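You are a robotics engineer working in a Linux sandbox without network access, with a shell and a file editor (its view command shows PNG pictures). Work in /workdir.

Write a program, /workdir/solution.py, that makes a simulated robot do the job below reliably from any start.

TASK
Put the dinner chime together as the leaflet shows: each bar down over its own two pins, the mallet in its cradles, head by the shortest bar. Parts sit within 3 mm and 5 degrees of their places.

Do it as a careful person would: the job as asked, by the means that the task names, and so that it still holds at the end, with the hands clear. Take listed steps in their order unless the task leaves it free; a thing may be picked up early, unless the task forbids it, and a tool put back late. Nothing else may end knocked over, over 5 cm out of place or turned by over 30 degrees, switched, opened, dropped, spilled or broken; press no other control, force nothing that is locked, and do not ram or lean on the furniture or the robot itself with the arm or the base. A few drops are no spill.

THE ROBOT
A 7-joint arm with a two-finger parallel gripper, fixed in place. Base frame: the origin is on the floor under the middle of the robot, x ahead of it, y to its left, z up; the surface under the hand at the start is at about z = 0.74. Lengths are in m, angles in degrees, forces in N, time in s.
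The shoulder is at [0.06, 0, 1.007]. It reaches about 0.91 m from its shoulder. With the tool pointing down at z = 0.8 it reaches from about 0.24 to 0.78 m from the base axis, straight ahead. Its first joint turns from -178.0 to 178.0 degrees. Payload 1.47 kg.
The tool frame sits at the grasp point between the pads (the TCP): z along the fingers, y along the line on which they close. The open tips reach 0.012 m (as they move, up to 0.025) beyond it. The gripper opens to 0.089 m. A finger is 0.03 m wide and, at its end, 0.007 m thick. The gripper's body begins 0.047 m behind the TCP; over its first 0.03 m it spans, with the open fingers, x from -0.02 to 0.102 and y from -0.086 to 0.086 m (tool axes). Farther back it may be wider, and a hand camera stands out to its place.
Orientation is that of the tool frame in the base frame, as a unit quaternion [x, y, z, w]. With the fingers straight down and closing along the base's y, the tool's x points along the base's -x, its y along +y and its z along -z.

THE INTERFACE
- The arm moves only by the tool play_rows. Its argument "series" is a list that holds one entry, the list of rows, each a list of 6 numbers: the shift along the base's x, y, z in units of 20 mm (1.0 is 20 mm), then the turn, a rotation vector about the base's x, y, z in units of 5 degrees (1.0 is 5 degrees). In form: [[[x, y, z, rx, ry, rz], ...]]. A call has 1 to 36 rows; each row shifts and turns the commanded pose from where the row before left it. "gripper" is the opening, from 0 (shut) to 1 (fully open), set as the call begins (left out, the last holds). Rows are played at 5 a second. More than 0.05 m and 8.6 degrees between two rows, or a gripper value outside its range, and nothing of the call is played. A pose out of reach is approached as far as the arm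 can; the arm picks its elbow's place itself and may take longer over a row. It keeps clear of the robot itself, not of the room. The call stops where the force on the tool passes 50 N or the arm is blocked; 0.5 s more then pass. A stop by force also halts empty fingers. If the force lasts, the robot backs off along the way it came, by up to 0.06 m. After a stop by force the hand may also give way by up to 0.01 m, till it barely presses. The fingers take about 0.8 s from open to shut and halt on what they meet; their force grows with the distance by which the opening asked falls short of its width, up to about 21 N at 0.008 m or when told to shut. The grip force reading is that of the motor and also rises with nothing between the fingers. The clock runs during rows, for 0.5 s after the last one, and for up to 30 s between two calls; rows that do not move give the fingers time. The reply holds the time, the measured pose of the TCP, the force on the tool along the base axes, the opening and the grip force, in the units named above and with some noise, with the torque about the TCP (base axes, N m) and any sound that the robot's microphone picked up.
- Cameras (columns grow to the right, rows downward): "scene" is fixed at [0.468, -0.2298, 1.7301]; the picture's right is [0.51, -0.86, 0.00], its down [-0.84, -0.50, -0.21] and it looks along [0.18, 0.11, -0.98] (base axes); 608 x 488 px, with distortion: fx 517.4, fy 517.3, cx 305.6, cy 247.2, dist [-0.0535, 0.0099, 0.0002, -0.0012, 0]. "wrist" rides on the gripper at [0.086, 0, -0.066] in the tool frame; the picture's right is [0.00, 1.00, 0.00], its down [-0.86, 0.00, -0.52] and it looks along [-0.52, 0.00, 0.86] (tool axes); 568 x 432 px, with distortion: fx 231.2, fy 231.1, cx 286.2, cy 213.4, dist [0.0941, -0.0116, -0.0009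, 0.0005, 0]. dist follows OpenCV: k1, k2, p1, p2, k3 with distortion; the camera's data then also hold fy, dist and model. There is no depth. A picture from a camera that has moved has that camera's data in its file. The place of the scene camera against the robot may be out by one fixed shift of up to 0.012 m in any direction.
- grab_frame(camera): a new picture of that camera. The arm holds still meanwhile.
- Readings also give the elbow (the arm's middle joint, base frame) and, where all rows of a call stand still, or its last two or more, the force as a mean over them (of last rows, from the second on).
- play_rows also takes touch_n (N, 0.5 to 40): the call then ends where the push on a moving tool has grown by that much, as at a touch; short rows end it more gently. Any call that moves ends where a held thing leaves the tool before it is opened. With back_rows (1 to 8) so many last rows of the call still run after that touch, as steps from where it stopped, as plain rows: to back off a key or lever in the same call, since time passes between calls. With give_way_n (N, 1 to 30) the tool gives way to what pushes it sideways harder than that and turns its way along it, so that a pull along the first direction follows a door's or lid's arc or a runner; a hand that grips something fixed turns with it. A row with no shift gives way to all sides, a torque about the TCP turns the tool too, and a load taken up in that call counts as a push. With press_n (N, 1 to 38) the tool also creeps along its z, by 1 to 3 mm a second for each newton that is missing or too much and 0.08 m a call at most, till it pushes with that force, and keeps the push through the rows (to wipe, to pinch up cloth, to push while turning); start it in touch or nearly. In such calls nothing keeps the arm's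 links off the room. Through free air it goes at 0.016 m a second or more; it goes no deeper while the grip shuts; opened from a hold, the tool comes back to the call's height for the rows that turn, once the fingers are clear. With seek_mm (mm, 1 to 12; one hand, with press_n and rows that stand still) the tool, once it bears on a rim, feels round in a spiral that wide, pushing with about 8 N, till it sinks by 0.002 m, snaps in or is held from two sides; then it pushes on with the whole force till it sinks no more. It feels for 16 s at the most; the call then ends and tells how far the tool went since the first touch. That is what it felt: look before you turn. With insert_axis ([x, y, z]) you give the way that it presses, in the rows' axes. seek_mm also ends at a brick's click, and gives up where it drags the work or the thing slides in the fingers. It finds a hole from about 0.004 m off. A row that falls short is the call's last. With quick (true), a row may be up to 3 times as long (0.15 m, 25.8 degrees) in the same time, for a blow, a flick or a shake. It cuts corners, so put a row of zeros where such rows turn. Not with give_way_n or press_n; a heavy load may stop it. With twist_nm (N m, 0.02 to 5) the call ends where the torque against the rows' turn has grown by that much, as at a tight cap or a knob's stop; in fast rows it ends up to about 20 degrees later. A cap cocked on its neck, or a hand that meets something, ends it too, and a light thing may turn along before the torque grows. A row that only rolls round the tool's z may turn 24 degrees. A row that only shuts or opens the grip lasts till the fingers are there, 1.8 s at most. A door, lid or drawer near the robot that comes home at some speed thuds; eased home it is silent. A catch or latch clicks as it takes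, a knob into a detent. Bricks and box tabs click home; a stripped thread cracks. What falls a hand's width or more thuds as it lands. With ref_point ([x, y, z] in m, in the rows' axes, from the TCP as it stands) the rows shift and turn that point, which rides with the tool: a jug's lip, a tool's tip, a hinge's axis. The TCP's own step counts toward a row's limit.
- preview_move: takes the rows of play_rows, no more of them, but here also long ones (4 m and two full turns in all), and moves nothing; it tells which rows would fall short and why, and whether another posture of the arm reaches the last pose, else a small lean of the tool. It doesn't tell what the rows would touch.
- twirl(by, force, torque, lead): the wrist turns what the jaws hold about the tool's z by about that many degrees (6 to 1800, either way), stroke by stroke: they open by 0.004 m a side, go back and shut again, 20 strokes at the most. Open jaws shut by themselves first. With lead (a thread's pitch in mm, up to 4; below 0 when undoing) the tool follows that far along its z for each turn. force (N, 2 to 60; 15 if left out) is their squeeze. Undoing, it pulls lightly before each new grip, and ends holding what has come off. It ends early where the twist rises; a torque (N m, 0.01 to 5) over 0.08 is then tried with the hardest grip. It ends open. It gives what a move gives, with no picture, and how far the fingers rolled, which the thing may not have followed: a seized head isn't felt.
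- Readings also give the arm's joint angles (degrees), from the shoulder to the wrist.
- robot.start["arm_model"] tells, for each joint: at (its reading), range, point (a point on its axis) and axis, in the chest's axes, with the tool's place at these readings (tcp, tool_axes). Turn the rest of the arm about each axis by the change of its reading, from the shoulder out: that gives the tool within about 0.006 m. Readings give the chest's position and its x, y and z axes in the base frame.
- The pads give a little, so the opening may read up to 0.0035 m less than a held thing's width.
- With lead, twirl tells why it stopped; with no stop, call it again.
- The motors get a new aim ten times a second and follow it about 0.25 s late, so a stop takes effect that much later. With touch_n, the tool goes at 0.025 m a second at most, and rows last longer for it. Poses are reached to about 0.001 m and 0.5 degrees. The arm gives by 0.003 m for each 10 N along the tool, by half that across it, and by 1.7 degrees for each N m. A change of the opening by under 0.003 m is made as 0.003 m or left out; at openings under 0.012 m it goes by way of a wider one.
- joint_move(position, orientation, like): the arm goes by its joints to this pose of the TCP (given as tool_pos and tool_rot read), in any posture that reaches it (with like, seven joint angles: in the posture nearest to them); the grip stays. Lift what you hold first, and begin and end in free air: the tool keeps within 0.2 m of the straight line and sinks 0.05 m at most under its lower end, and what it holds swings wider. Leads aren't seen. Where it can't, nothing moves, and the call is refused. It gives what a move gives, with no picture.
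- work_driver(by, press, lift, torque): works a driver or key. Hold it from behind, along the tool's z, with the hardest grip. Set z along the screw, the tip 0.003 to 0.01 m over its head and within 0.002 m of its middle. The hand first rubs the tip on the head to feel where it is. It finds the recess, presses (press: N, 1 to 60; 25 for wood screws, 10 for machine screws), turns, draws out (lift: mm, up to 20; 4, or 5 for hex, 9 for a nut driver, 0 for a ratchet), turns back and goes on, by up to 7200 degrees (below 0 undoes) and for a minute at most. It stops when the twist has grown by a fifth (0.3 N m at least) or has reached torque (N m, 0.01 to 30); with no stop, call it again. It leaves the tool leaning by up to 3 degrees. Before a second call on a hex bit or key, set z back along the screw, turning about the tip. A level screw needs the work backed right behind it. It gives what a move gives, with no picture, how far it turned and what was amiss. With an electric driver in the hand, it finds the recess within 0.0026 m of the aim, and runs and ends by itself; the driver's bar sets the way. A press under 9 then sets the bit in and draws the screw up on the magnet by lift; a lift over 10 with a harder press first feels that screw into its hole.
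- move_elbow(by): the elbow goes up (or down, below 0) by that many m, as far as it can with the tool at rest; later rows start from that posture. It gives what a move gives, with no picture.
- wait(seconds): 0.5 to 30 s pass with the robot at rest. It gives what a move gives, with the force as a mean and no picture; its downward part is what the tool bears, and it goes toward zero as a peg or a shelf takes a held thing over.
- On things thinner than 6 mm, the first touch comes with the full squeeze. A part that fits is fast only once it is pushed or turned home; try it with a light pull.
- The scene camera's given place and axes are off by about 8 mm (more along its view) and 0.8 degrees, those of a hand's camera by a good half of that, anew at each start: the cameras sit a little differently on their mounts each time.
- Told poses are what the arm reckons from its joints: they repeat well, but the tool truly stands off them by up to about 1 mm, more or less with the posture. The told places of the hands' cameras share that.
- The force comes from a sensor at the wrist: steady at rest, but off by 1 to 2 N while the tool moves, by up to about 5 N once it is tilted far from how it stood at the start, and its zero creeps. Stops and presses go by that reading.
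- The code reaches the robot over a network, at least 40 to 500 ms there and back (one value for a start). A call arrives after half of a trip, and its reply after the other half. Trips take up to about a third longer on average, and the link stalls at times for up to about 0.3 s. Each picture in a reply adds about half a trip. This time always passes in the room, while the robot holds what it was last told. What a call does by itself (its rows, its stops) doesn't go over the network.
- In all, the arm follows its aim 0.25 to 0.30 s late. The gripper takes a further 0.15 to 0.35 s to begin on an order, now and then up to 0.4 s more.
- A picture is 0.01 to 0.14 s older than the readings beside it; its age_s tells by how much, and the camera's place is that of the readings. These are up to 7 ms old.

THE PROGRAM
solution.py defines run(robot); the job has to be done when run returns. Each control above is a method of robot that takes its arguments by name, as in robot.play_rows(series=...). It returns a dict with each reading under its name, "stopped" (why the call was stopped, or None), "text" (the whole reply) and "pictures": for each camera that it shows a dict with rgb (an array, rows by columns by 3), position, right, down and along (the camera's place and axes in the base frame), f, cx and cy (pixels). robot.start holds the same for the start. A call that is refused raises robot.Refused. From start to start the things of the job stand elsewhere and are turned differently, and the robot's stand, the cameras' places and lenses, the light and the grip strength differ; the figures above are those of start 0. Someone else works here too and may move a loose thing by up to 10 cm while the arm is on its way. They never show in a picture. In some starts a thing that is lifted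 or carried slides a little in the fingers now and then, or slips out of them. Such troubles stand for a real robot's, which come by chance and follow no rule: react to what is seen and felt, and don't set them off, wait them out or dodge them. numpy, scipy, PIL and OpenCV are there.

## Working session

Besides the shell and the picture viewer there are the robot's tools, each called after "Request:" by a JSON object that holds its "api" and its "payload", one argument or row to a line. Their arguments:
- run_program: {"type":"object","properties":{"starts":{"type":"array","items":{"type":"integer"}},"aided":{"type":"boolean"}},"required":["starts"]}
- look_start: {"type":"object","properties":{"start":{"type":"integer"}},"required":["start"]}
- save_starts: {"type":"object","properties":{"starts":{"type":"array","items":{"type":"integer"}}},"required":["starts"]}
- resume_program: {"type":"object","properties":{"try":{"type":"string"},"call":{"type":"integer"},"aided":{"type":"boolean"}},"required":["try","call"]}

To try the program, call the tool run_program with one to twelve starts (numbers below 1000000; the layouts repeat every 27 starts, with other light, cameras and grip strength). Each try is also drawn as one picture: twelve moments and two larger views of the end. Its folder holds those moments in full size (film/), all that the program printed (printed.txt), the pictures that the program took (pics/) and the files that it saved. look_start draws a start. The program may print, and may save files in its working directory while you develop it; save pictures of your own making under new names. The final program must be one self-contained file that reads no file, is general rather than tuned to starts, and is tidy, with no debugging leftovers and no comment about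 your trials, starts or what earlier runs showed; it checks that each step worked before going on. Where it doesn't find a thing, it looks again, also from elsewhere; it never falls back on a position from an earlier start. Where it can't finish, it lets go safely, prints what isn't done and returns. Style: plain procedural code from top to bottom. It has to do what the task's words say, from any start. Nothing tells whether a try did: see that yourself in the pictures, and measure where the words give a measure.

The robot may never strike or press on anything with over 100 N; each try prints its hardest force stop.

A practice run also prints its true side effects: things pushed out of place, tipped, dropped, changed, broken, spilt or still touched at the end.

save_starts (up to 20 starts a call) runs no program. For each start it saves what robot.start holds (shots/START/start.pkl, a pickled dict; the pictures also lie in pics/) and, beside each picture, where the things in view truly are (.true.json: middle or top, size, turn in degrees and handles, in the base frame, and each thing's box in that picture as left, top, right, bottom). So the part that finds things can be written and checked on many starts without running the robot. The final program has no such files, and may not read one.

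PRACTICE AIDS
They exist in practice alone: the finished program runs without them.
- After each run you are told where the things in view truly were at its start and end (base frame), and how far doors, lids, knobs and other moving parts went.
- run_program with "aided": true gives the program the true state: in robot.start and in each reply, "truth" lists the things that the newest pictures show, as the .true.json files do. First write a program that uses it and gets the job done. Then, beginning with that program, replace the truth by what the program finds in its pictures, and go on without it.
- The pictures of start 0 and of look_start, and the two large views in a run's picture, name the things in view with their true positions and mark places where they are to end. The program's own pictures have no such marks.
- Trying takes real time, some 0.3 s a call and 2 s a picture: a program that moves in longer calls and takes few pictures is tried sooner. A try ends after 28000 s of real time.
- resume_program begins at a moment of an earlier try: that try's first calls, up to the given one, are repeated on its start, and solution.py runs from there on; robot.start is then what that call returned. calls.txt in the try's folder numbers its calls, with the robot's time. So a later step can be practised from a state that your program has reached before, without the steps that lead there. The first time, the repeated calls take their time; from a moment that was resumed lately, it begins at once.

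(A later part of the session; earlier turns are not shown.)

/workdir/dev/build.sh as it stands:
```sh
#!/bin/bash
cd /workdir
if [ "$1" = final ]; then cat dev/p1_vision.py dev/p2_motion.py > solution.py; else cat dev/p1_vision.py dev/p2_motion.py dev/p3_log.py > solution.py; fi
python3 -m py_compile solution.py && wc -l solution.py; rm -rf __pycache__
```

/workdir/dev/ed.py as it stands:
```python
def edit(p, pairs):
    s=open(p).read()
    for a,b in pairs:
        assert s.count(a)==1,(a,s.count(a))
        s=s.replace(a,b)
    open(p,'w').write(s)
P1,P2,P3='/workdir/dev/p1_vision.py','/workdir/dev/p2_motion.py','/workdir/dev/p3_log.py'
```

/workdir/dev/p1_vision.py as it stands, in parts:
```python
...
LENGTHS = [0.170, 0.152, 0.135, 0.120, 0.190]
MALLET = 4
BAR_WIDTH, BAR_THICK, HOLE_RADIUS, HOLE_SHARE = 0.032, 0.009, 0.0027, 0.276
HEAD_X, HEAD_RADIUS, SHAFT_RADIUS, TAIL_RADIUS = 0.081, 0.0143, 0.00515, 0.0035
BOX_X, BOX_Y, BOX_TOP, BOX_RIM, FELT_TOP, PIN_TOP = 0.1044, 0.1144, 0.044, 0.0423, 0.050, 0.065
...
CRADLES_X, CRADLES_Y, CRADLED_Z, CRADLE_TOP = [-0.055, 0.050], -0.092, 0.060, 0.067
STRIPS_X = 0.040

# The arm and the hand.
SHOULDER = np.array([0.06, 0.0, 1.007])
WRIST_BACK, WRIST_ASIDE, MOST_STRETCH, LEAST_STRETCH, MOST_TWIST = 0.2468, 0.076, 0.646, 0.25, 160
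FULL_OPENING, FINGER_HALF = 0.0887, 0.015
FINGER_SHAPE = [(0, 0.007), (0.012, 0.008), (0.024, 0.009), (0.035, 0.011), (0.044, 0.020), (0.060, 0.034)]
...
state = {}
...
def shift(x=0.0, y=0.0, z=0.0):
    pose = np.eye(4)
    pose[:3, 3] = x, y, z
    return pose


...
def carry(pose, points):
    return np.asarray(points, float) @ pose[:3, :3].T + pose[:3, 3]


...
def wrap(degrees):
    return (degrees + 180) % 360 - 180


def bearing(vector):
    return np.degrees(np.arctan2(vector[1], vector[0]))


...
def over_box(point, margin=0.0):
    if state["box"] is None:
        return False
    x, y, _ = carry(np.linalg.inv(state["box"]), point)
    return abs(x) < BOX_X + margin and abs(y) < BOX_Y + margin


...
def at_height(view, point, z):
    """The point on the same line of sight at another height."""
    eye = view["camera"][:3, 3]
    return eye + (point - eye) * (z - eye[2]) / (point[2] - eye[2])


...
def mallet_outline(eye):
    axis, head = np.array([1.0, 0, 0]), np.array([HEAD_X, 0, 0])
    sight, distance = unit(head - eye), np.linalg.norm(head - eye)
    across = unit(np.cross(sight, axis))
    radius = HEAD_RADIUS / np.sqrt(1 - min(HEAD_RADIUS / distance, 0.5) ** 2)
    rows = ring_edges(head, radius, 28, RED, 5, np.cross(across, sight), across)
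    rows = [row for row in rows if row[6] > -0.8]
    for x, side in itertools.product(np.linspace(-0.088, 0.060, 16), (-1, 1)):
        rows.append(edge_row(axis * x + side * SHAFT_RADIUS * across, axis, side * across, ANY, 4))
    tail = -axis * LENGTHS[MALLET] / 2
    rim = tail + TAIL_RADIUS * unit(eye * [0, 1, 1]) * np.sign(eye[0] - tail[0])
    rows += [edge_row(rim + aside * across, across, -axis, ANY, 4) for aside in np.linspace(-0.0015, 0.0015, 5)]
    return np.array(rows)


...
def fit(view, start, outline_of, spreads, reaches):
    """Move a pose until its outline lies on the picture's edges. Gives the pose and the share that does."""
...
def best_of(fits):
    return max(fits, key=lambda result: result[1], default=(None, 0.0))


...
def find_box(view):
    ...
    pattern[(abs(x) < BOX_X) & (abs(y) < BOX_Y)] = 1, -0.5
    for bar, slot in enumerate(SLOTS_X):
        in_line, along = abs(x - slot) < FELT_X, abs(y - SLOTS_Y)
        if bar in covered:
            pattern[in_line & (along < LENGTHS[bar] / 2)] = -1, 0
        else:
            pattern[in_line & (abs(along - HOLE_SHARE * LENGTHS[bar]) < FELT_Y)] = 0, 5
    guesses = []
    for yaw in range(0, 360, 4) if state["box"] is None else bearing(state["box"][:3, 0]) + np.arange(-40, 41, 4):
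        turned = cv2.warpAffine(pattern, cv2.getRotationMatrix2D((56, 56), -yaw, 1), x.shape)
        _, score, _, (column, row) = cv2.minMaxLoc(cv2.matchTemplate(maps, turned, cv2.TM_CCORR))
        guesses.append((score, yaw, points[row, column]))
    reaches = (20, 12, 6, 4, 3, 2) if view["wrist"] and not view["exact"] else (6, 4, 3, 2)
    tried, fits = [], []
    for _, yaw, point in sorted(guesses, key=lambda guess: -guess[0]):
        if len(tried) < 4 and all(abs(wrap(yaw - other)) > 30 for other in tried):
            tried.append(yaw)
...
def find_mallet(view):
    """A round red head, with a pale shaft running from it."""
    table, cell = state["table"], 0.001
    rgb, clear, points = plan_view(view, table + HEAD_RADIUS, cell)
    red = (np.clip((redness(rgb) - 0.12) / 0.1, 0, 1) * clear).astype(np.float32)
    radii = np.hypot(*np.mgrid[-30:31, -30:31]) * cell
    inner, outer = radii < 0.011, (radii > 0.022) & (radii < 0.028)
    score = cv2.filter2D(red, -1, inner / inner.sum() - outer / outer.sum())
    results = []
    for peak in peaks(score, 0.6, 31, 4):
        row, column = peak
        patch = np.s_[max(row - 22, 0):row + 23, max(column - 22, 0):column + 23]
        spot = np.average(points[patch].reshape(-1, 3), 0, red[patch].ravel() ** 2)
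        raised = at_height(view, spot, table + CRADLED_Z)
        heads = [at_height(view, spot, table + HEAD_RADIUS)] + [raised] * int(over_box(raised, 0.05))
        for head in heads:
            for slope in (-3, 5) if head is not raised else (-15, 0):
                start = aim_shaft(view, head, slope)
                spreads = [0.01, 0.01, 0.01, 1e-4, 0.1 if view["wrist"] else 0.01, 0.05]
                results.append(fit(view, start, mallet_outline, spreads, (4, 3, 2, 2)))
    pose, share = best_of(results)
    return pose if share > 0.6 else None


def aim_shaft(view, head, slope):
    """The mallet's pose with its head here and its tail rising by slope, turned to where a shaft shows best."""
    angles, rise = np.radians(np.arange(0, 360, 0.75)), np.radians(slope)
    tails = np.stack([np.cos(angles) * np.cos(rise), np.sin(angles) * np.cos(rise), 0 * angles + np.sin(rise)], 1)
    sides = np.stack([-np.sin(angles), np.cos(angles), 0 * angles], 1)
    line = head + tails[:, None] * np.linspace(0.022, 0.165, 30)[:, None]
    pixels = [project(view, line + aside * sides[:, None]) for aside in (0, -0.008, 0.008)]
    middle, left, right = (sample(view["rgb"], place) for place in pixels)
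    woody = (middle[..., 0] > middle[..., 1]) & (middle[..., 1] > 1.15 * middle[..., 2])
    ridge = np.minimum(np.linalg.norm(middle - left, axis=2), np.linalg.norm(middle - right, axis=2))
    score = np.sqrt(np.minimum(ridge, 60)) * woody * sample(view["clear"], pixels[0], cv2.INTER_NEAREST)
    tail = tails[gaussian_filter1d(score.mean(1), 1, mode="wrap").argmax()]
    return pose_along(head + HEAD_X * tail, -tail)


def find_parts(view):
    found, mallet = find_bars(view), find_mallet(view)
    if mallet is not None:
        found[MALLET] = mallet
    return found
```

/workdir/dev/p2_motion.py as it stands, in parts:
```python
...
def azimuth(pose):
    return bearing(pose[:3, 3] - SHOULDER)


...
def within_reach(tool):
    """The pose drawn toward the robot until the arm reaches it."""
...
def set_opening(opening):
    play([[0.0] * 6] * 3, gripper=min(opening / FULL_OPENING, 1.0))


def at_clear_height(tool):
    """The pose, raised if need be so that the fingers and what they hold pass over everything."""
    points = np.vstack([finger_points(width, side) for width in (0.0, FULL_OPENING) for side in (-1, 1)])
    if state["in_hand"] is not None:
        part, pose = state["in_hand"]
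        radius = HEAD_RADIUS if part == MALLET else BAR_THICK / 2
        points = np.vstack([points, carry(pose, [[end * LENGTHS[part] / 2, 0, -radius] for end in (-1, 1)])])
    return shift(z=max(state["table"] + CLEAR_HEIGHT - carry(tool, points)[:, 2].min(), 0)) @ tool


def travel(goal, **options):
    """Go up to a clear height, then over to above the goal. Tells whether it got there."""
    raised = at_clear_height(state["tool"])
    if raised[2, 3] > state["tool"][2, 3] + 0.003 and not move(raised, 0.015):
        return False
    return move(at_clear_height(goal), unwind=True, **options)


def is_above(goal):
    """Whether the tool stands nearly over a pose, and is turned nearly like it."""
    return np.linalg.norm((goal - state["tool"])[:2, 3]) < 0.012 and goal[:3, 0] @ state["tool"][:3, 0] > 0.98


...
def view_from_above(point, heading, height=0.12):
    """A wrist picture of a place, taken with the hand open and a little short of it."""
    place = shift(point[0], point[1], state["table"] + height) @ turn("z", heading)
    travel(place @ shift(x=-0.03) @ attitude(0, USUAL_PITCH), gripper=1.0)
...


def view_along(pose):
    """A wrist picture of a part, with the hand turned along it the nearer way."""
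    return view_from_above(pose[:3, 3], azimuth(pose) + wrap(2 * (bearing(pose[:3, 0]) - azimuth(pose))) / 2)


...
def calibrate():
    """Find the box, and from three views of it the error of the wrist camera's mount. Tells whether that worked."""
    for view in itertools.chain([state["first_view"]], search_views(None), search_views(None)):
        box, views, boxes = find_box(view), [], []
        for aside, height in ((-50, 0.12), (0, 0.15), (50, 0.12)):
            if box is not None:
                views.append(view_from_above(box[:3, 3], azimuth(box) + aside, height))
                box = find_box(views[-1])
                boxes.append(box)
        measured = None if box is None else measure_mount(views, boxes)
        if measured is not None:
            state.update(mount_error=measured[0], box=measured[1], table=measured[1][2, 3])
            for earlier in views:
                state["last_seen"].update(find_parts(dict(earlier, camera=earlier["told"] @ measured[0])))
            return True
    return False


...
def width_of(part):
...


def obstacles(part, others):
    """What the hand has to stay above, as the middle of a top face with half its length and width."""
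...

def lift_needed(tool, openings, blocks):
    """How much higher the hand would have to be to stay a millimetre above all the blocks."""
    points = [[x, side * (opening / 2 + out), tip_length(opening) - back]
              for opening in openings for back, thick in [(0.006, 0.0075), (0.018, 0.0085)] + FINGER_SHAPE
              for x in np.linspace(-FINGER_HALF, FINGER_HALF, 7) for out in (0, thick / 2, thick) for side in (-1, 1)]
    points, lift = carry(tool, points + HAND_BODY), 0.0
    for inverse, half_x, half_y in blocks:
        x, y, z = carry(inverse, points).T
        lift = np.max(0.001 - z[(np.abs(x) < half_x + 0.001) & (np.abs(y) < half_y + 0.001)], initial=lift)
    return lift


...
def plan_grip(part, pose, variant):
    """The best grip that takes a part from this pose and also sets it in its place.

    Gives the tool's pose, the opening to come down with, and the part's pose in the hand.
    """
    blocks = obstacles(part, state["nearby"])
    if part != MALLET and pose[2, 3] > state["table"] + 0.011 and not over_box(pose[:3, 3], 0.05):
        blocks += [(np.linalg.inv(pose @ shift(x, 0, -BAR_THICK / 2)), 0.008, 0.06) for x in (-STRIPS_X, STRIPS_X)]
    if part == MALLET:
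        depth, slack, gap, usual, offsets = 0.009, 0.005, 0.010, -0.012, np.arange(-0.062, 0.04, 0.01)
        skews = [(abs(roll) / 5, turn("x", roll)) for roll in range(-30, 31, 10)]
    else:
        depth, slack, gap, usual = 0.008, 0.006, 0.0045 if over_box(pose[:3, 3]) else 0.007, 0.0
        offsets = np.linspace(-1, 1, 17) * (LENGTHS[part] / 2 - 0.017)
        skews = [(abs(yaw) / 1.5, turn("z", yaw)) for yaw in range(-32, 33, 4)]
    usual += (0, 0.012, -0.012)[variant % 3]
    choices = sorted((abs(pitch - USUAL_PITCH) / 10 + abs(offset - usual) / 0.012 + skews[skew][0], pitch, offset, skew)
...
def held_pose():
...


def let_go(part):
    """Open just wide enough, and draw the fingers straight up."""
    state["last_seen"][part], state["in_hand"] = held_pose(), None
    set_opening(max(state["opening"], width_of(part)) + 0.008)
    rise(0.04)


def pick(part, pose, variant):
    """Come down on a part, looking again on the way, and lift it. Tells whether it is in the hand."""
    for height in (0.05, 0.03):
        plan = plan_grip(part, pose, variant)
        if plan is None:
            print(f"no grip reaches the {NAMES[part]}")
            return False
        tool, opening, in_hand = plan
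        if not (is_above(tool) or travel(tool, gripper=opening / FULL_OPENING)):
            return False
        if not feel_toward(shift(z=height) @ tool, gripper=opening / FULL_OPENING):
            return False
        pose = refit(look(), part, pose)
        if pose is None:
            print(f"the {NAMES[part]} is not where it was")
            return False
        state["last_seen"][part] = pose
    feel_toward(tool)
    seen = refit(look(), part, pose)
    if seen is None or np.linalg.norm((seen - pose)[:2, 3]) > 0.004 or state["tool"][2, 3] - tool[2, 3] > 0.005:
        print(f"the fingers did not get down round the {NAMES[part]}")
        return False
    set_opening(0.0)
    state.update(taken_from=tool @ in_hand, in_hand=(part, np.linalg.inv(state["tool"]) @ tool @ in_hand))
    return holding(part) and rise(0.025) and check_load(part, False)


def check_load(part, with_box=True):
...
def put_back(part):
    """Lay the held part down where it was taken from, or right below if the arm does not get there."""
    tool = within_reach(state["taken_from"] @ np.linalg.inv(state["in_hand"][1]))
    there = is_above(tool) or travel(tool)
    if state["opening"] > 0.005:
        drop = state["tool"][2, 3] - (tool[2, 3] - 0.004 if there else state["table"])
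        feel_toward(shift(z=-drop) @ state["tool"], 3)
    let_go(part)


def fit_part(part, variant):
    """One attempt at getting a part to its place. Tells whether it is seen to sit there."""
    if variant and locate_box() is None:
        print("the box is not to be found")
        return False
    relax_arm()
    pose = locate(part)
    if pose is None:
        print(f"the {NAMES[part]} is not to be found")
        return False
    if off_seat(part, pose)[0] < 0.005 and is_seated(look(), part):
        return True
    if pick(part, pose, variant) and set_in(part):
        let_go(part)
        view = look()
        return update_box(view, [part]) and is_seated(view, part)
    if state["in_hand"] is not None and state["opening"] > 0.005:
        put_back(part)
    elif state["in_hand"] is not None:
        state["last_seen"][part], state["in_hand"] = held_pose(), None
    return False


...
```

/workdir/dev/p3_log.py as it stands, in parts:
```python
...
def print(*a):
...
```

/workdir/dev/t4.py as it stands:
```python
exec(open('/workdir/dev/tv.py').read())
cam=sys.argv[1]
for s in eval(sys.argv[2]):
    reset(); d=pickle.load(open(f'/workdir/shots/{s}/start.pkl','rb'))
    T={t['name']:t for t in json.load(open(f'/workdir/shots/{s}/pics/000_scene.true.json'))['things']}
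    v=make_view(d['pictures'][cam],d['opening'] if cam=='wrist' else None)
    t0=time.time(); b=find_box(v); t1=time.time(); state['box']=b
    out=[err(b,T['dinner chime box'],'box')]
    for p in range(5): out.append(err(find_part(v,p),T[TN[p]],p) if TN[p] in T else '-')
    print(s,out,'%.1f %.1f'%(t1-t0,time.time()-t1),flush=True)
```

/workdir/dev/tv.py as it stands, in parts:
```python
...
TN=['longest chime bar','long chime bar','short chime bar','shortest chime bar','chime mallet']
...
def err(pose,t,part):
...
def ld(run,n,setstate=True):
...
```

View /workdir/dev/a.png

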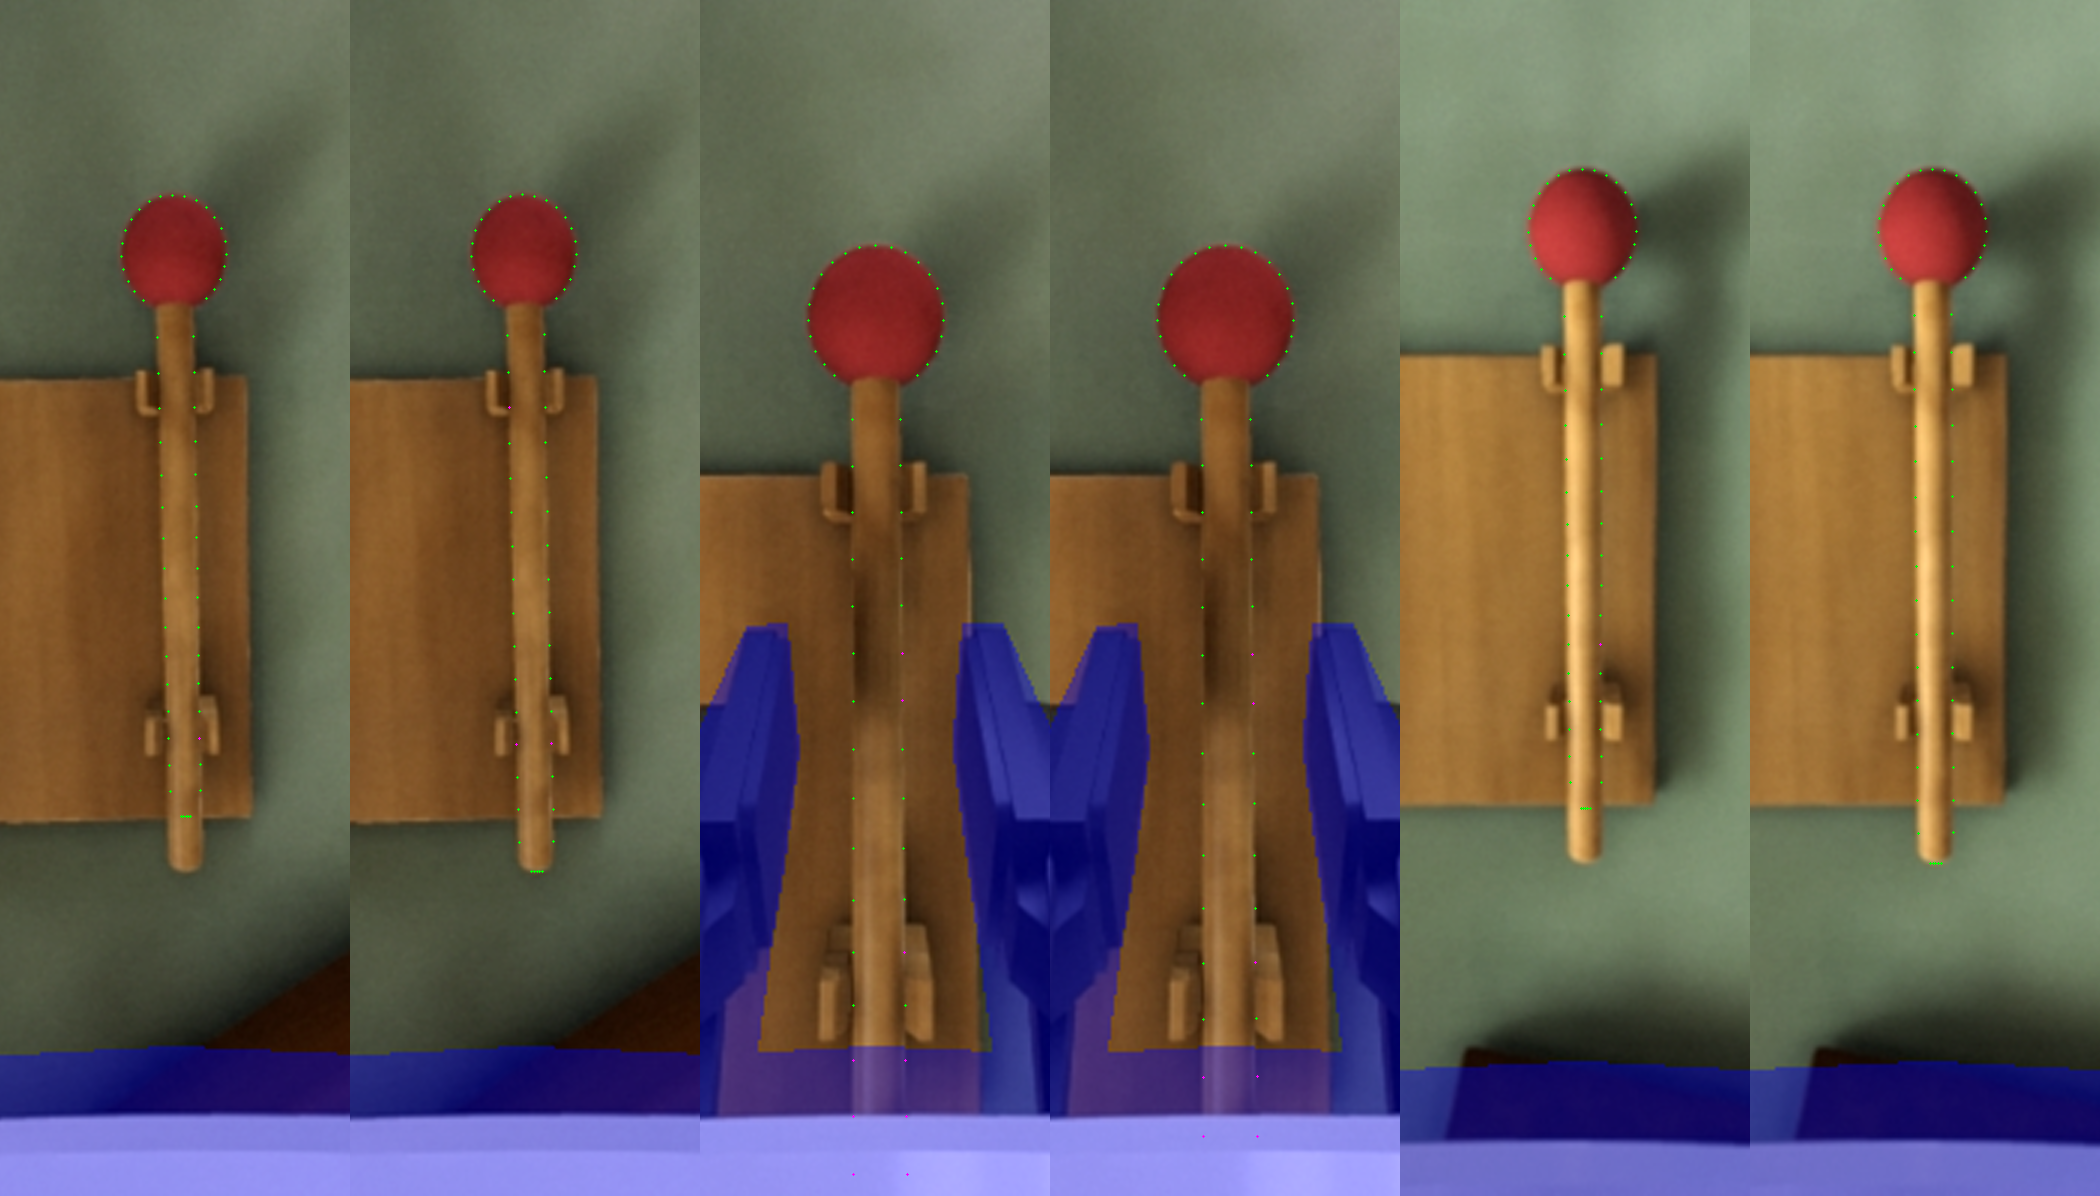

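```bash
cd /workdir && python3 - <<'E'
exec(open('dev/ed.py').read())
s=open(P1).read()
a=s.index("        raised = at_height(view, spot, table + CRADLED_Z)"); b=s.index("    pose, share = best_of(results)\n    return pose if share > 0.6 else None")
s=s[:a]+'''        on_box = over_box(at_height(view, spot, table + CRADLED_Z), 0.05)
        for head_z, tail_z in MALLET_LIES + MALLET_LIES_ON_BOX * on_box:
            start = aim_shaft(view, at_height(view, spot, table + head_z), tail_z - head_z)
            spreads = [0.01, 0.01, 0.01, 1e-4, 0.05 if view["wrist"] else 0.01, 0.05]
            pose, share = fit(view, start, mallet_outline, spreads, (4, 3, 2, 2))
            if not view["exact"] or carry(pose, [-LENGTHS[MALLET] / 2, 0, 0])[2] > table:
                results.append((pose, share))
'''+s[b:]
open(P1,'w').write(s)
edit(P1,[
('''def aim_shaft(view, head, slope):
    """The mallet's pose with its head here and its tail rising by slope, turned to where a shaft shows best."""
    angles, rise = np.radians(np.arange(0, 360, 0.75)), np.radians(slope)
''','''def aim_shaft(view, head, higher):
    """The mallet's pose with its head here and its tail this much higher, turned to where a shaft shows best."""
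    angles, rise = np.radians(np.arange(0, 360, 0.75)), np.arcsin(higher / (HEAD_X + LENGTHS[MALLET] / 2))
'''),
('''STRIPS_X = 0.040
''','''STRIPS_X, REST_CRADLES_X = 0.040, 0.048

# The heights of the mallet's head and tail in the ways that it can lie: flat, cradled, or leaning on something.
MALLET_LIES = [(0.014, 0.005), (0.023, 0.023), (0.025, 0.005), (0.014, 0.03), (0.014, 0.06)]
MALLET_LIES_ON_BOX = [(0.06, 0.06), (0.06, 0.005), (0.073, 0.064)]
'''),
])
edit(P2,[
('''    if part != MALLET and pose[2, 3] > state["table"] + 0.011 and not over_box(pose[:3, 3], 0.05):
        blocks += [(np.linalg.inv(pose @ shift(x, 0, -BAR_THICK / 2)), 0.008, 0.06) for x in (-STRIPS_X, STRIPS_X)]
''','''    if pose[2, 3] > state["table"] + 0.0135 and not over_box(pose[:3, 3], 0.05):
        blocks += rest_under(part, pose)
'''),
('''def lift_needed(''','''def rest_under(part, pose):
    """The two supports of a part that lies on a rest, in the same form as the obstacles."""
    x, z, half = (REST_CRADLES_X, SHAFT_RADIUS, 0.011) if part == MALLET else (STRIPS_X, -BAR_THICK / 2, 0.06)
    return [(np.linalg.inv(pose @ shift(side * x, 0, z)), 0.008, half) for side in (-1, 1)]


def lift_needed('''),
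('''    if state["in_hand"] is not None and state["opening"] > 0.005:
        put_back(part)
    elif state["in_hand"] is not None:
        state["last_seen"][part], state["in_hand"] = held_pose(), None
    return False
''','''    if state["in_hand"] is not None:
        put_back(part)
    return False
'''),
('''    tool = within_reach(state["taken_from"] @ np.linalg.inv(state["in_hand"][1]))
    there = is_above(tool) or travel(tool)
    if state["opening"] > 0.005:
''','''    set_opening(0.0)
    tool = within_reach(state["taken_from"] @ np.linalg.inv(state["in_hand"][1]))
    there = state["opening"] < LEAST_HELD or is_above(tool) or travel(tool)
    if state["opening"] > LEAST_HELD:
'''),
('''    """Lay the held part down where it was taken from, or right below if the arm does not get there."""''',
'''    """Lay what the hand still holds where it was taken from, or right below if the arm does not get there."""'''),
('''    state["last_seen"][part], state["in_hand"] = held_pose(), None
    set_opening(max(state["opening"], width_of(part)) + 0.008)
    rise(0.04)
''','''    state["last_seen"][part], state["in_hand"] = held_pose(), None
    if state["opening"] > LEAST_HELD:
        set_opening(state["opening"] + 0.008)
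    rise(0.04)
'''),
('''                state["last_seen"].update(find_parts(dict(earlier, camera=earlier["told"] @ measured[0])))
''','''                state["last_seen"].update(find_parts(dict(earlier, camera=earlier["told"] @ measured[0], exact=True)))
'''),
])
edit(P1,[("FULL_OPENING, FINGER_HALF = 0.0887, 0.015","FULL_OPENING, LEAST_HELD, FINGER_HALF = 0.0887, 0.005, 0.015"),
("bearing(state[\"box\"][:3, 0]) + np.arange(-40, 41, 4)","bearing(state[\"box\"][:3, 0]) + np.arange(-44, 45, 4)")])
E
cat > dev/t15.py <<'E'
exec(open('/workdir/dev/tv.py').read())
import glob,re
for run in sys.argv[1:]:
  run=run.split('/')[-1]
  f=f'/workdir/runs/{run}/log.txt'
  import os
  if not os.path.exists(f): f=f'/workdir/runs/{run}/printed.txt'
  L=open(f).read().split('\n'); n=None; out=[]
  for l in L:
    m=re.match(r'    #(\d+) picture',l)
    if m: n=int(m.group(1))
    if l.startswith('>> pick (4'):
        v,T=ld(run,n); t0=time.time(); p=find_mallet(v); t=T.get(TN[4])
        out.append('%d:%s sl%.1f %.1fs'%(n,err(p,t,4) if t else '?',0 if p is None else np.degrees(np.arcsin(p[2,0])),time.time()-t0))
  print(run,out[:5])
E
python3 dev/t15.py runs/008_* runs/007_*; python3 dev/t4.py scene 'range(0,40,1)' | cut -c1-200 | tail -42
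```

```text
Traceback (most recent call last):
  File "/workdir/dev/t15.py", line 13, in <module>
    v,T=ld(run,n); t0=time.time(); p=find_mallet(v); t=T.get(TN[4])
                                     ~~~~~~~~~~~^^^
  File "<string>", line 461, in find_mallet
TypeError: can't multiply sequence by non-int of type 'numpy.bool'
Traceback (most recent call last):
  File "/workdir/dev/t4.py", line 9, in <module>
    for p in range(5): out.append(err(find_part(v,p),T[TN[p]],p) if TN[p] in T else '-')
                                      ~~~~~~~~~^^^^^
  File "<string>", line 37, in find_part
  File "<string>", line 461, in find_mallet
TypeError: can't multiply sequence by non-int of type 'numpy.bool'
```

```bash
cd /workdir && sed -i 's/    return abs(x) < BOX_X + margin and abs(y) < BOX_Y + margin/    return bool(abs(x) < BOX_X + margin and abs(y) < BOX_Y + margin)/' dev/p1_vision.py && python3 dev/t15.py runs/008_* runs/007_*; python3 dev/t4.py scene 'range(0,40,1)' | cut -c1-200 | tail -42
```

```text
008_start1 ['100:0,1,-1/-0.4 sl1.9 0.4s']
008_start10 ['109:-0,0,1/-0.6 sl0.7 0.4s']
008_start11 []
008_start13 ['122:0,-0,0/0.0 sl-0.5 0.4s', '136:1,0,1/0.0 sl-0.6 0.4s']
008_start2 ['136:-0,0,-1/-0.8 sl0.0 0.3s', '151:-0,1,-1/-0.2 sl0.6 0.4s', '165:1,1,-1/-0.5 sl0.3 0.4s']
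008_start3 ['103:1,2,-2/-0.1 sl0.0 0.4s', '116:1,2,-1/-0.1 sl0.0 0.3s']
008_start4 []
008_start5 ['130:1,0,-1/0.0 sl-0.4 0.4s']
008_start6 ['161:0,-0,-1/0.3 sl3.4 0.4s']
008_start7 ['104:1,-1,-1/-0.2 sl4.1 0.4s']
008_start8 []
008_start9 ['103:1,1,0/-0.6 sl-0.4 0.3s']
007_start0 ['98:-0,-1,-1/-0.3 sl4.2 0.3s']
007_start12 ['158:0,0,-1/-0.3 sl4.4 0.3s']
007_start23 ['98:-1,0,0/-0.4 sl3.5 0.3s', '145:0,1,0/-0.7 sl3.5 0.3s', '195:0,1,0/-0.2 sl3.5 0.3s', '212:-0,0,0/-0.2 sl3.3 0.5s', '224:-0,1,0/-0.2 sl3.5 0.5s']
007_start5 ['191:1,-1,6/0.1 sl-5.8 0.4s', '205:0,-0,-1/0.1 sl-0.4 0.4s', '237:3,0,-2/-1.9 sl0.5 0.4s', '251:1,-3,19/-1.2 sl-14.8 0.4s', '265:0,0,-1/-0.6 sl-0.0 0.4s']
0 ['-10,6,0/-0.6', '-12,3,-8/-0.1', '-9,7,1/-0.7', '-11,3,-9/-0.2', '-8,7,3/-1.2', '-14,5,-16/-0.6'] 0.9 1.5
1 ['5,1,-2/0.7', '9,-2,-2/0.6', '11,7,-12/-0.2', '9,-1,-3/0.8', '13,10,-18/-0.5', '4,-2,-4/0.5'] 0.9 1.5
2 ['18,7,-23/-0.8', '7,-0,-7/-1.0', '17,12,-23/1.3', '10,-0,-11/-1.0', '18,13,-24/-0.0', '4,-1,12/0.8'] 0.8 2.1
3 ['7,7,-3/-0.2', '8,6,-6/-0.3', '12,17,-26/0.2', '9,6,-7/-0.2', '13,21,-32/-0.2', '3,9,30/1.5'] 0.8 1.5
4 ['-14,-2,12/-0.6', '-9,-9,-7/-0.2', '-10,-1,6/-0.5', '-7,-8,-9/-0.1', '-8,-1,5/-0.9', '-11,-7,-9/-1.1'] 0.9 1.6
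5 ['8,-9,-12/-0.3', '11,-16,-18/0.7', '15,-7,-27/0.0', '14,-17,-27/-0.3', '16,-6,-32/0.1', '9,-15,-24/-0.5'] 0.9 1.6
6 ['19,-3,-1/-0.5', '23,-6,-8/-0.6', '24,2,-19/-0.2', '24,-6,-11/-0.7', '26,5,-30/-0.2', '20,-4,-10/0.2'] 0.9 2.1
7 ['0,7,4/0.3', '9,4,-8/0.3', '5,10,-5/0.7', '11,3,-14/0.9', '7,12,-13/0.6', '2,3,-5/0.3'] 0.9 1.8
8 ['-6,-2,12/-0.2', '10,-23,-26/0.2', '4,-1,-10/-0.1', '1,-11,-6/-0.3', '7,1,-15/-0.5', 'NONE'] 0.9 2.1
9 ['9,17,4/-0.7', '8,16,-1/-0.8', '11,18,5/-0.7', '8,17,-0/-0.6', '12,19,5/-0.6', '10,13,-23/-1.9'] 0.9 1.7
10 ['NONE', '12,9,8/0.3', '9,15,-1/0.5', 'NONE', '8,16,-3/0.4', '18,-1,-22/1.1'] 0.8 1.3
11 ['10,14,17/-0.2', '12,13,11/0.6', '6,10,30/0.2', '11,13,15/0.6', '16,28,-2/2.0', '9,13,12/-0.0'] 0.9 1.6
12 ['-8,-22,1/0.9', '-2,-25,-6/1.2', 'NONE', '-1,-26,-13/1.0', '-8,-16,-24/-0.4', '-5,-32,-23/-0.5'] 0.9 1.5
13 ['-15,3,6/0.4', '-3,-3,-18/0.3', '-11,5,-6/-0.3', '-7,0,-9/-0.2', '-11,5,-4/-0.3', '-11,-6,6/3.3'] 0.9 1.4
14 ['16,-8,-8/-0.6', '17,-15,-6/-0.8', '29,2,-22/-0.8', '19,-12,-9/-0.7', '26,5,-17/-0.1', '11,-12,-3/0.0'] 0.9 1.8
15 ['-0,-1,6/0.1', '5,-7,-9/-0.1', '3,3,-7/-0.0', '6,-5,-10/-0.6', '5,8,-21/-0.2', '-1,-1,-1/0.3'] 0.9 1.5
16 ['20,4,18/-0.6', '23,-1,6/-1.0', '23,6,18/-0.3', '22,1,10/-1.1', '29,8,3/-0.4', '22,0,2/-1.0'] 0.9 1.5
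17 ['-8,22,-35/-0.5', '-2,14,-55/-0.2', '-7,25,-32/-0.5', '0,16,-57/-0.0', '-5,26,-33/-0.5', '-14,24,-26/-0.3'] 0.9 1.6
18 ['-10,9,5/0.2', '-7,5,-2/0.2', '-13,9,5/0.8', '-7,7,-0/0.3', '-12,12,-3/0.7', 'NONE'] 0.9 1.6
19 ['12,-7,-1/-0.8', '8,-13,7/-1.4', '19,3,-23/-1.0', '8,-12,8/-1.3', '22,10,-31/-1.7', '5,-8,1/-1.1'] 0.9 1.7
20 ['-8,1,-3/-0.3', '-5,-3,-17/-0.2', '-1,4,-12/-0.1', '-6,-1,-11/-0.2', '1,7,-18/0.0', '-11,-5,7/2.3'] 0.9 1.7
21 ['-3,-7,-4/0.5', '-2,-9,-7/0.3', '-0,-4,-10/-0.3', '-3,-8,-1/0.4', 'NONE', '-6,-8,-9/0.0'] 0.9 1.7
22 ['-4,27,10/0.1', '-2,25,2/0.1', '-6,24,25/0.7', '-2,26,3/-0.1', '-2,38,-7/0.7!!!', '-5,24,-0/-0.4'] 0.9 1.5
23 ['-1,-1,10/0.8', '2,-2,9/0.3', '3,-1,-4/0.8', '2,-2,10/0.1', '3,0,-8/0.8', '1,-6,-4/-0.2'] 0.9 1.5
24 ['4,10,-6/-0.1', '12,6,-25/0.1', '6,12,-8/0.4', '13,7,-25/0.1', '11,21,-36/0.6', '8,7,-16/0.5'] 0.9 1.5
25 ['-0,7,7/-0.3', '8,-6,-18/-0.2', '5,8,4/0.1', '8,-5,-17/-0.2', '7,9,-1/0.2', '-1,1,-9/-0.4'] 0.8 1.6
26 ['-10,-11,-13/-0.9', '-18,-7,7/0.0', '-10,-8,-10/-0.1', '-18,-7,7/-0.1', '-10,-7,-8/-0.2', '-12,-28,-34/0.2'] 0.9 1.6
27 ['-1,-16,8/-1.1', 'NONE', '5,-14,0/-0.5', '0,-22,1/-0.4', '8,-13,-6/-0.6', '-4,-16,6/-0.9'] 0.8 1.6
28 ['3,-11,-1/0.5', '12,-17,-14/0.6', '12,-5,-20/-0.8', '12,-14,-13/0.5', 'NONE', '6,-13,-12/-1.7'] 0.9 1.4
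29 ['6,25,0/0.0', '3,16,6/-0.1', '2,28,4/0.8', '2,16,9/-0.0', '2,36,4/0.9!!!', '1,14,15/-0.0'] 0.9 2.2
30 ['4,0,7/-0.4', '13,-6,-11/-0.4', '13,5,-11/-0.2', '13,-4,-10/-0.4', '14,8,-13/-0.4', '9,-1,-6/-2.4'] 0.8 1.4
31 ['3,10,-19/-0.2', '5,7,-27/-0.1', '4,14,-25/-0.2', '6,8,-28/0.1', '7,17,-32/-0.5', '4,8,-28/-0.1'] 0.9 1.5
32 ['6,12,5/0.2', '16,7,-16/-0.0', '16,15,-18/0.4', 'NONE', '16,16,-20/0.5', '14,12,-10/-3.9'] 0.9 1.4
33 ['7,-5,14/0.9', 'NONE', '3,-2,14/1.3', 'NONE', '4,-2,5/1.1', '8,-15,13/1.4'] 0.9 1.3
34 ['1,-2,4/-0.1', '-0,-8,8/-0.3', '3,3,-0/-0.2', '0,-6,9/-0.3', '6,10,-10/-0.8', '-5,-6,13/-0.6'] 0.9 1.8
35 ['14,-20,-19/-0.3', 'NONE', '8,-10,0/-0.7', '13,-23,-16/1.3', '15,-15,-15/-0.5', '13,-22,-21/-3.2'] 0.9 1.5
36 ['-3,25,2/-0.4', '-3,21,-5/-0.1', '-2,26,6/-0.6', '-4,22,1/-0.3', '-1,30,5/-1.8', '-3,21,-11/-0.6'] 0.9 2.0
37 ['12,10,6/-0.1', '12,8,-2/-0.2', 'NONE', '14,8,-5/-0.3', '21,11,-6/-1.3', '16,3,-20/-0.1'] 0.9 1.8
38 ['-4,-5,1/0.0', '-0,-6,-4/0.9', '-10,-9,13/0.4', '-1,-6,-2/1.0', '-2,10,-13/0.9', '-3,-8,1/0.3'] 0.8 1.4
39 ['19,17,-14/0.4', '14,8,1/0.4', 'NONE', '13,8,3/0.4', 'NONE', '9,7,3/0.5'] 0.8 1.6
```

```bash
cd /workdir && python3 - <<'E'
exec(open('dev/ed.py').read())
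edit(P1,[
('''# The heights of the mallet's head and tail in the ways that it can lie: flat, cradled, or leaning on something.
MALLET_LIES = [(0.014, 0.005), (0.023, 0.023), (0.025, 0.005), (0.014, 0.03), (0.014, 0.06)]
''','''# The heights of the mallet's head and tail in the ways that it can lie: flat, cradled, or leaning on something.
MALLET_LIES = [(0.014, 0.005), (0.023, 0.023), (0.025, 0.005), (0.014, 0.025), (0.014, 0.042), (0.014, 0.06)]
'''),
("np.linspace(-0.0015, 0.0015, 5)]","np.linspace(-0.0015, 0.0015, 8)]"),
('''    """A round red head, with a pale shaft running from it."""''','''    """A round red head, with a pale shaft running from it. Of two equal fits, the less steep one is taken."""'''),
('''            if not view["exact"] or carry(pose, [-LENGTHS[MALLET] / 2, 0, 0])[2] > table:
                results.append((pose, share))
    pose, share = best_of(results)
    return pose if share > 0.6 else None
''','''            if share > 0.6 and (not view["exact"] or carry(pose, [-LENGTHS[MALLET] / 2, 0, 0])[2] > table):
                results.append((pose, share - min(abs(pose[2, 0] - 0.025), 0.1)))
    return best_of(results)[0]
''')])
edit(P2,[('''    return view_from_above(pose[:3, 3], azimuth(pose) + wrap(2 * (bearing(pose[:3, 0]) - azimuth(pose))) / 2)
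''','''    heading = azimuth(pose) + wrap(2 * (bearing(pose[:3, 0]) - azimuth(pose))) / 2
    return view_from_above(pose[:3, 3], heading, np.clip(pose[2, 3] - state["table"] + 0.10, 0.12, 0.16))
''')])
E
python3 dev/t15.py runs/008_* runs/007_* runs/006_*; dev/build.sh
```

```text
008_start1 ['100:-0,-1,3/-0.3 sl1.4 0.4s']
008_start10 ['109:-0,0,1/-0.6 sl0.7 0.4s']
008_start11 []
008_start13 ['122:0,-0,0/-0.0 sl-0.5 0.4s', '136:1,0,1/0.0 sl-0.6 0.4s']
008_start2 ['136:-0,1,-1/-0.8 sl0.1 0.4s', '151:-0,1,-1/-0.2 sl0.5 0.4s', '165:1,0,-1/-0.4 sl0.0 0.4s']
008_start3 ['103:1,2,-2/-0.1 sl0.0 0.4s', '116:1,2,-1/-0.1 sl0.0 0.4s']
008_start4 []
008_start5 ['130:1,0,-1/0.0 sl-0.3 0.4s']
008_start6 ['161:0,0,-0/0.3 sl2.9 0.4s']
008_start7 ['104:1,-0,-1/-0.2 sl3.4 0.4s']
008_start8 []
008_start9 ['103:1,1,0/-0.6 sl-0.4 0.4s']
007_start0 ['98:-0,-1,-1/-0.3 sl4.2 0.4s']
007_start12 ['158:1,1,0/-0.2 sl3.1 0.4s']
007_start23 ['98:-1,-0,2/-0.4 sl2.3 0.4s', '145:0,1,0/-0.7 sl3.4 0.4s', '195:0,1,2/-0.2 sl2.3 0.4s', '212:-0,0,0/-0.2 sl3.2 0.6s', '224:-0,1,0/-0.2 sl3.4 0.6s']
007_start5 ['191:1,-1,6/0.1 sl-5.8 0.4s', '205:0,-0,-1/0.1 sl-0.3 0.4s', '237:3,0,-2/-1.9 sl0.5 0.4s', '251:2,0,-1/-1.9 sl0.6 0.4s', '265:0,0,-1/-0.6 sl-0.1 0.4s']
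006_start0 ['115:0,-1,2/0.6 sl1.2 0.4s', '161:-0,-1,2/-0.1 sl1.3 0.4s', '207:-0,-2,4/0.2 sl1.6 0.4s', '253:0,-1,-1/-0.0 sl3.4 0.4s', '299:-0,-0,-1/-0.4 sl3.6 0.4s']
1089 solution.py
```

```bash
cd /workdir && python3 - <<'E'
exec(open('dev/ed.py').read())
s=open(P1).read()
a=s.index("# The heights of the mallet's head and tail"); b=s.index("# The arm and the hand.")
s=s[:a]+'''# Heights of the mallet's head and tail: at rest on the table or in cradles, and leaning on something.
MALLET_AT_REST = [(0.014, 0.005), (0.023, 0.023), (CRADLED_Z, CRADLED_Z)]
MALLET_LEANING = [(0.025, 0.005), (0.025, 0.018), (0.014, 0.025), (0.014, 0.042), (0.014, 0.06), (0.058, 0.005),
                  (0.058, 0.05), (0.073, 0.064)]

'''+s[b:]
a=s.index("        on_box = over_box(at_height(view, spot, table + CRADLED_Z), 0.05)"); b=s.index("    return best_of(results)[0]")
s=s[:a]+'''        on_box = over_box(at_height(view, spot, table + CRADLED_Z), 0.05)
        for head_z, tail_z in MALLET_AT_REST + MALLET_LEANING * view["exact"]:
            if head_z > BOX_TOP and not on_box:
                continue
            leaning = (head_z, tail_z) in MALLET_LEANING
            height, slope = (0.01, 0.05) if leaning else (0.001 if view["exact"] else 0.01, 0.006)
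            start = aim_shaft(view, at_height(view, spot, table + head_z), tail_z - head_z)
            pose, share = fit(view, start, mallet_outline, [0.01, 0.01, height, 1e-4, slope, 0.05], (4, 3, 2, 2))
            if share > 0.6 and not (leaning and carry(pose, [-LENGTHS[MALLET] / 2, 0, 0])[2] < table):
                results.append((pose, share - 0.08 * leaning))
'''+s[b:]
s=s.replace("Of two equal fits, the less steep one is taken.","It is taken to lean only if that fits clearly better.")
open(P1,'w').write(s)
E
python3 dev/t15.py runs/008_* runs/007_* runs/006_*; python3 dev/t4.py scene 'range(0,40,1)' | awk -F"'" '{printf "%s %s | ", $1,$(NF-1)}'; dev/build.sh
```

```text
008_start1 ['100:-0,0,-1/-0.4 sl2.9 0.5s']
008_start10 ['109:-0,0,1/-0.6 sl0.2 0.5s']
008_start11 []
008_start13 ['122:0,0,0/-0.0 sl-0.1 0.5s', '136:1,0,1/0.0 sl-0.1 0.5s']
008_start2 ['136:-0,0,-1/-0.8 sl0.1 0.5s', '151:-0,0,-1/-0.2 sl0.1 0.5s', '165:1,0,-1/-0.4 sl0.0 0.5s']
008_start3 ['103:1,2,-1/-0.1 sl0.0 0.5s', '116:1,2,-1/-0.1 sl0.0 0.5s']
008_start4 []
008_start5 ['130:1,0,-1/0.0 sl-0.3 0.5s']
008_start6 ['161:0,0,-0/0.3 sl2.9 0.5s']
008_start7 ['104:1,-0,-1/-0.2 sl3.1 0.5s']
008_start8 []
008_start9 ['103:1,1,1/-0.6 sl-0.1 0.5s']
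007_start0 ['98:0,-0,-1/-0.4 sl3.0 0.5s']
007_start12 ['158:1,1,0/-0.2 sl3.0 0.5s']
007_start23 ['98:-1,-0,0/-0.4 sl3.1 0.5s', '145:-0,1,-0/-0.7 sl3.1 0.5s', '195:0,0,-0/-0.2 sl3.1 0.5s', '212:-0,0,-0/-0.2 sl3.0 0.7s', '224:-0,0,0/-0.2 sl3.1 0.7s']
007_start5 ['191:1,-1,6/0.1 sl-5.8 0.5s', '205:0,-0,-1/0.1 sl-0.3 0.5s', '237:3,0,-2/-1.9 sl0.1 0.5s', '251:2,-0,-2/-1.9 sl0.1 0.5s', '265:0,0,-1/-0.6 sl-0.0 0.5s']
006_start0 ['115:-1,-1,-1/-0.2 sl3.0 0.5s', '161:-0,-0,-1/-0.1 sl3.0 0.5s', '207:-0,-1,-1/0.2 sl3.0 0.4s', '253:0,-1,-1/-0.0 sl3.0 0.5s', '299:-0,0,-1/-0.4 sl3.0 0.5s']
0 [ -14,6,-4/-0.7 | 1 [ 5,-1,-6/-0.2 | 2 [ 6,2,-3/-1.3 | 3 [ 8,6,-14/-0.7 | 4 [ -11,-7,-8/-1.1 | 5 [ 9,-16,-24/-0.5 | 6 [ 20,-4,-11/0.2 | 7 [ 2,3,-5/0.3 | 8 [ NONE | 9 [ 10,13,-23/-1.9 | 10 [ 18,-1,-23/1.1 | 11 [ 9,13,13/-0.0 | 12 [ -6,-26,-0/0.6 | 13 [ -8,-1,-5/-1.8 | 14 [ 11,-12,-4/0.1 | 15 [ -0,-1,-3/-0.2 | 16 [ 21,0,3/-1.0 | 17 [ -14,24,-27/-0.4 | 18 [ NONE | 19 [ 5,-8,-1/-1.2 | 20 [ -4,-2,-24/-2.8 | 21 [ -6,-8,-9/0.0 | 22 [ -5,24,-0/-0.4 | 23 [ 0,-5,-0/0.3 | 24 [ 9,6,-19/0.4 | 25 [ -1,1,-9/-0.4 | 26 [ -11,-31,-39/0.2 | 27 [ -5,-15,7/-0.8 | 28 [ 4,-12,-2/-0.0 | 29 [ 1,13,17/-0.1 | 30 [ 8,-1,-2/-1.3 | 31 [ 4,7,-29/-0.1 | 32 [ 5,15,6/0.5 | 33 [ 9,-27,1/1.4 | 34 [ -5,-6,13/-0.6 | 35 [ 10,-26,-21/-0.4 | 36 [ -3,21,-11/-0.6 | 37 [ 17,2,-23/-0.2 | 38 [ -3,-8,1/0.3 | 39 [ 9,7,1/0.0 | 1093 solution.py
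```

```bash
cd /workdir; ls; ls dev runs | head -100; cat dev/build.sh; wc -l dev/p*.py solution.py
```

```text
dev
pics
runs
shots
solution.py
start0
dev:
a.png
b.png
base.py
brief.sh
build.sh
c.png
ed.py
fitgeo.py
geo.py
geo0.pkl
p1_vision.py
p2_motion.py
p2_old.py
p3_log.py
reach.py
reach2.py
score.py
sheet.py
sheet0.png
sheet18.png
sheet9.png
show.py
t1.py
t10.py
t11.py
t12.py
t13.py
t14.py
t15.py
t2.py
t3.py
t4.py
t5.py
t6.py
t7.py
t8.py
t9.py
tv.py

runs:
003_start0
004_start0
005_start23
006_start0
007_start0
007_start12
007_start23
007_start5
008_start1
008_start10
008_start11
008_start13
008_start2
008_start3
008_start4
008_start5
008_start6
008_start7
008_start8
008_start9
#!/bin/bash
cd /workdir
if [ "$1" = final ]; then cat dev/p1_vision.py dev/p2_motion.py > solution.py; else cat dev/p1_vision.py dev/p2_motion.py dev/p3_log.py > solution.py; fi
python3 -m py_compile solution.py && wc -l solution.py; rm -rf __pycache__
   495 dev/p1_vision.py
   538 dev/p2_motion.py
   473 dev/p2_old.py
    60 dev/p3_log.py
  1093 solution.py
  2659 total
```

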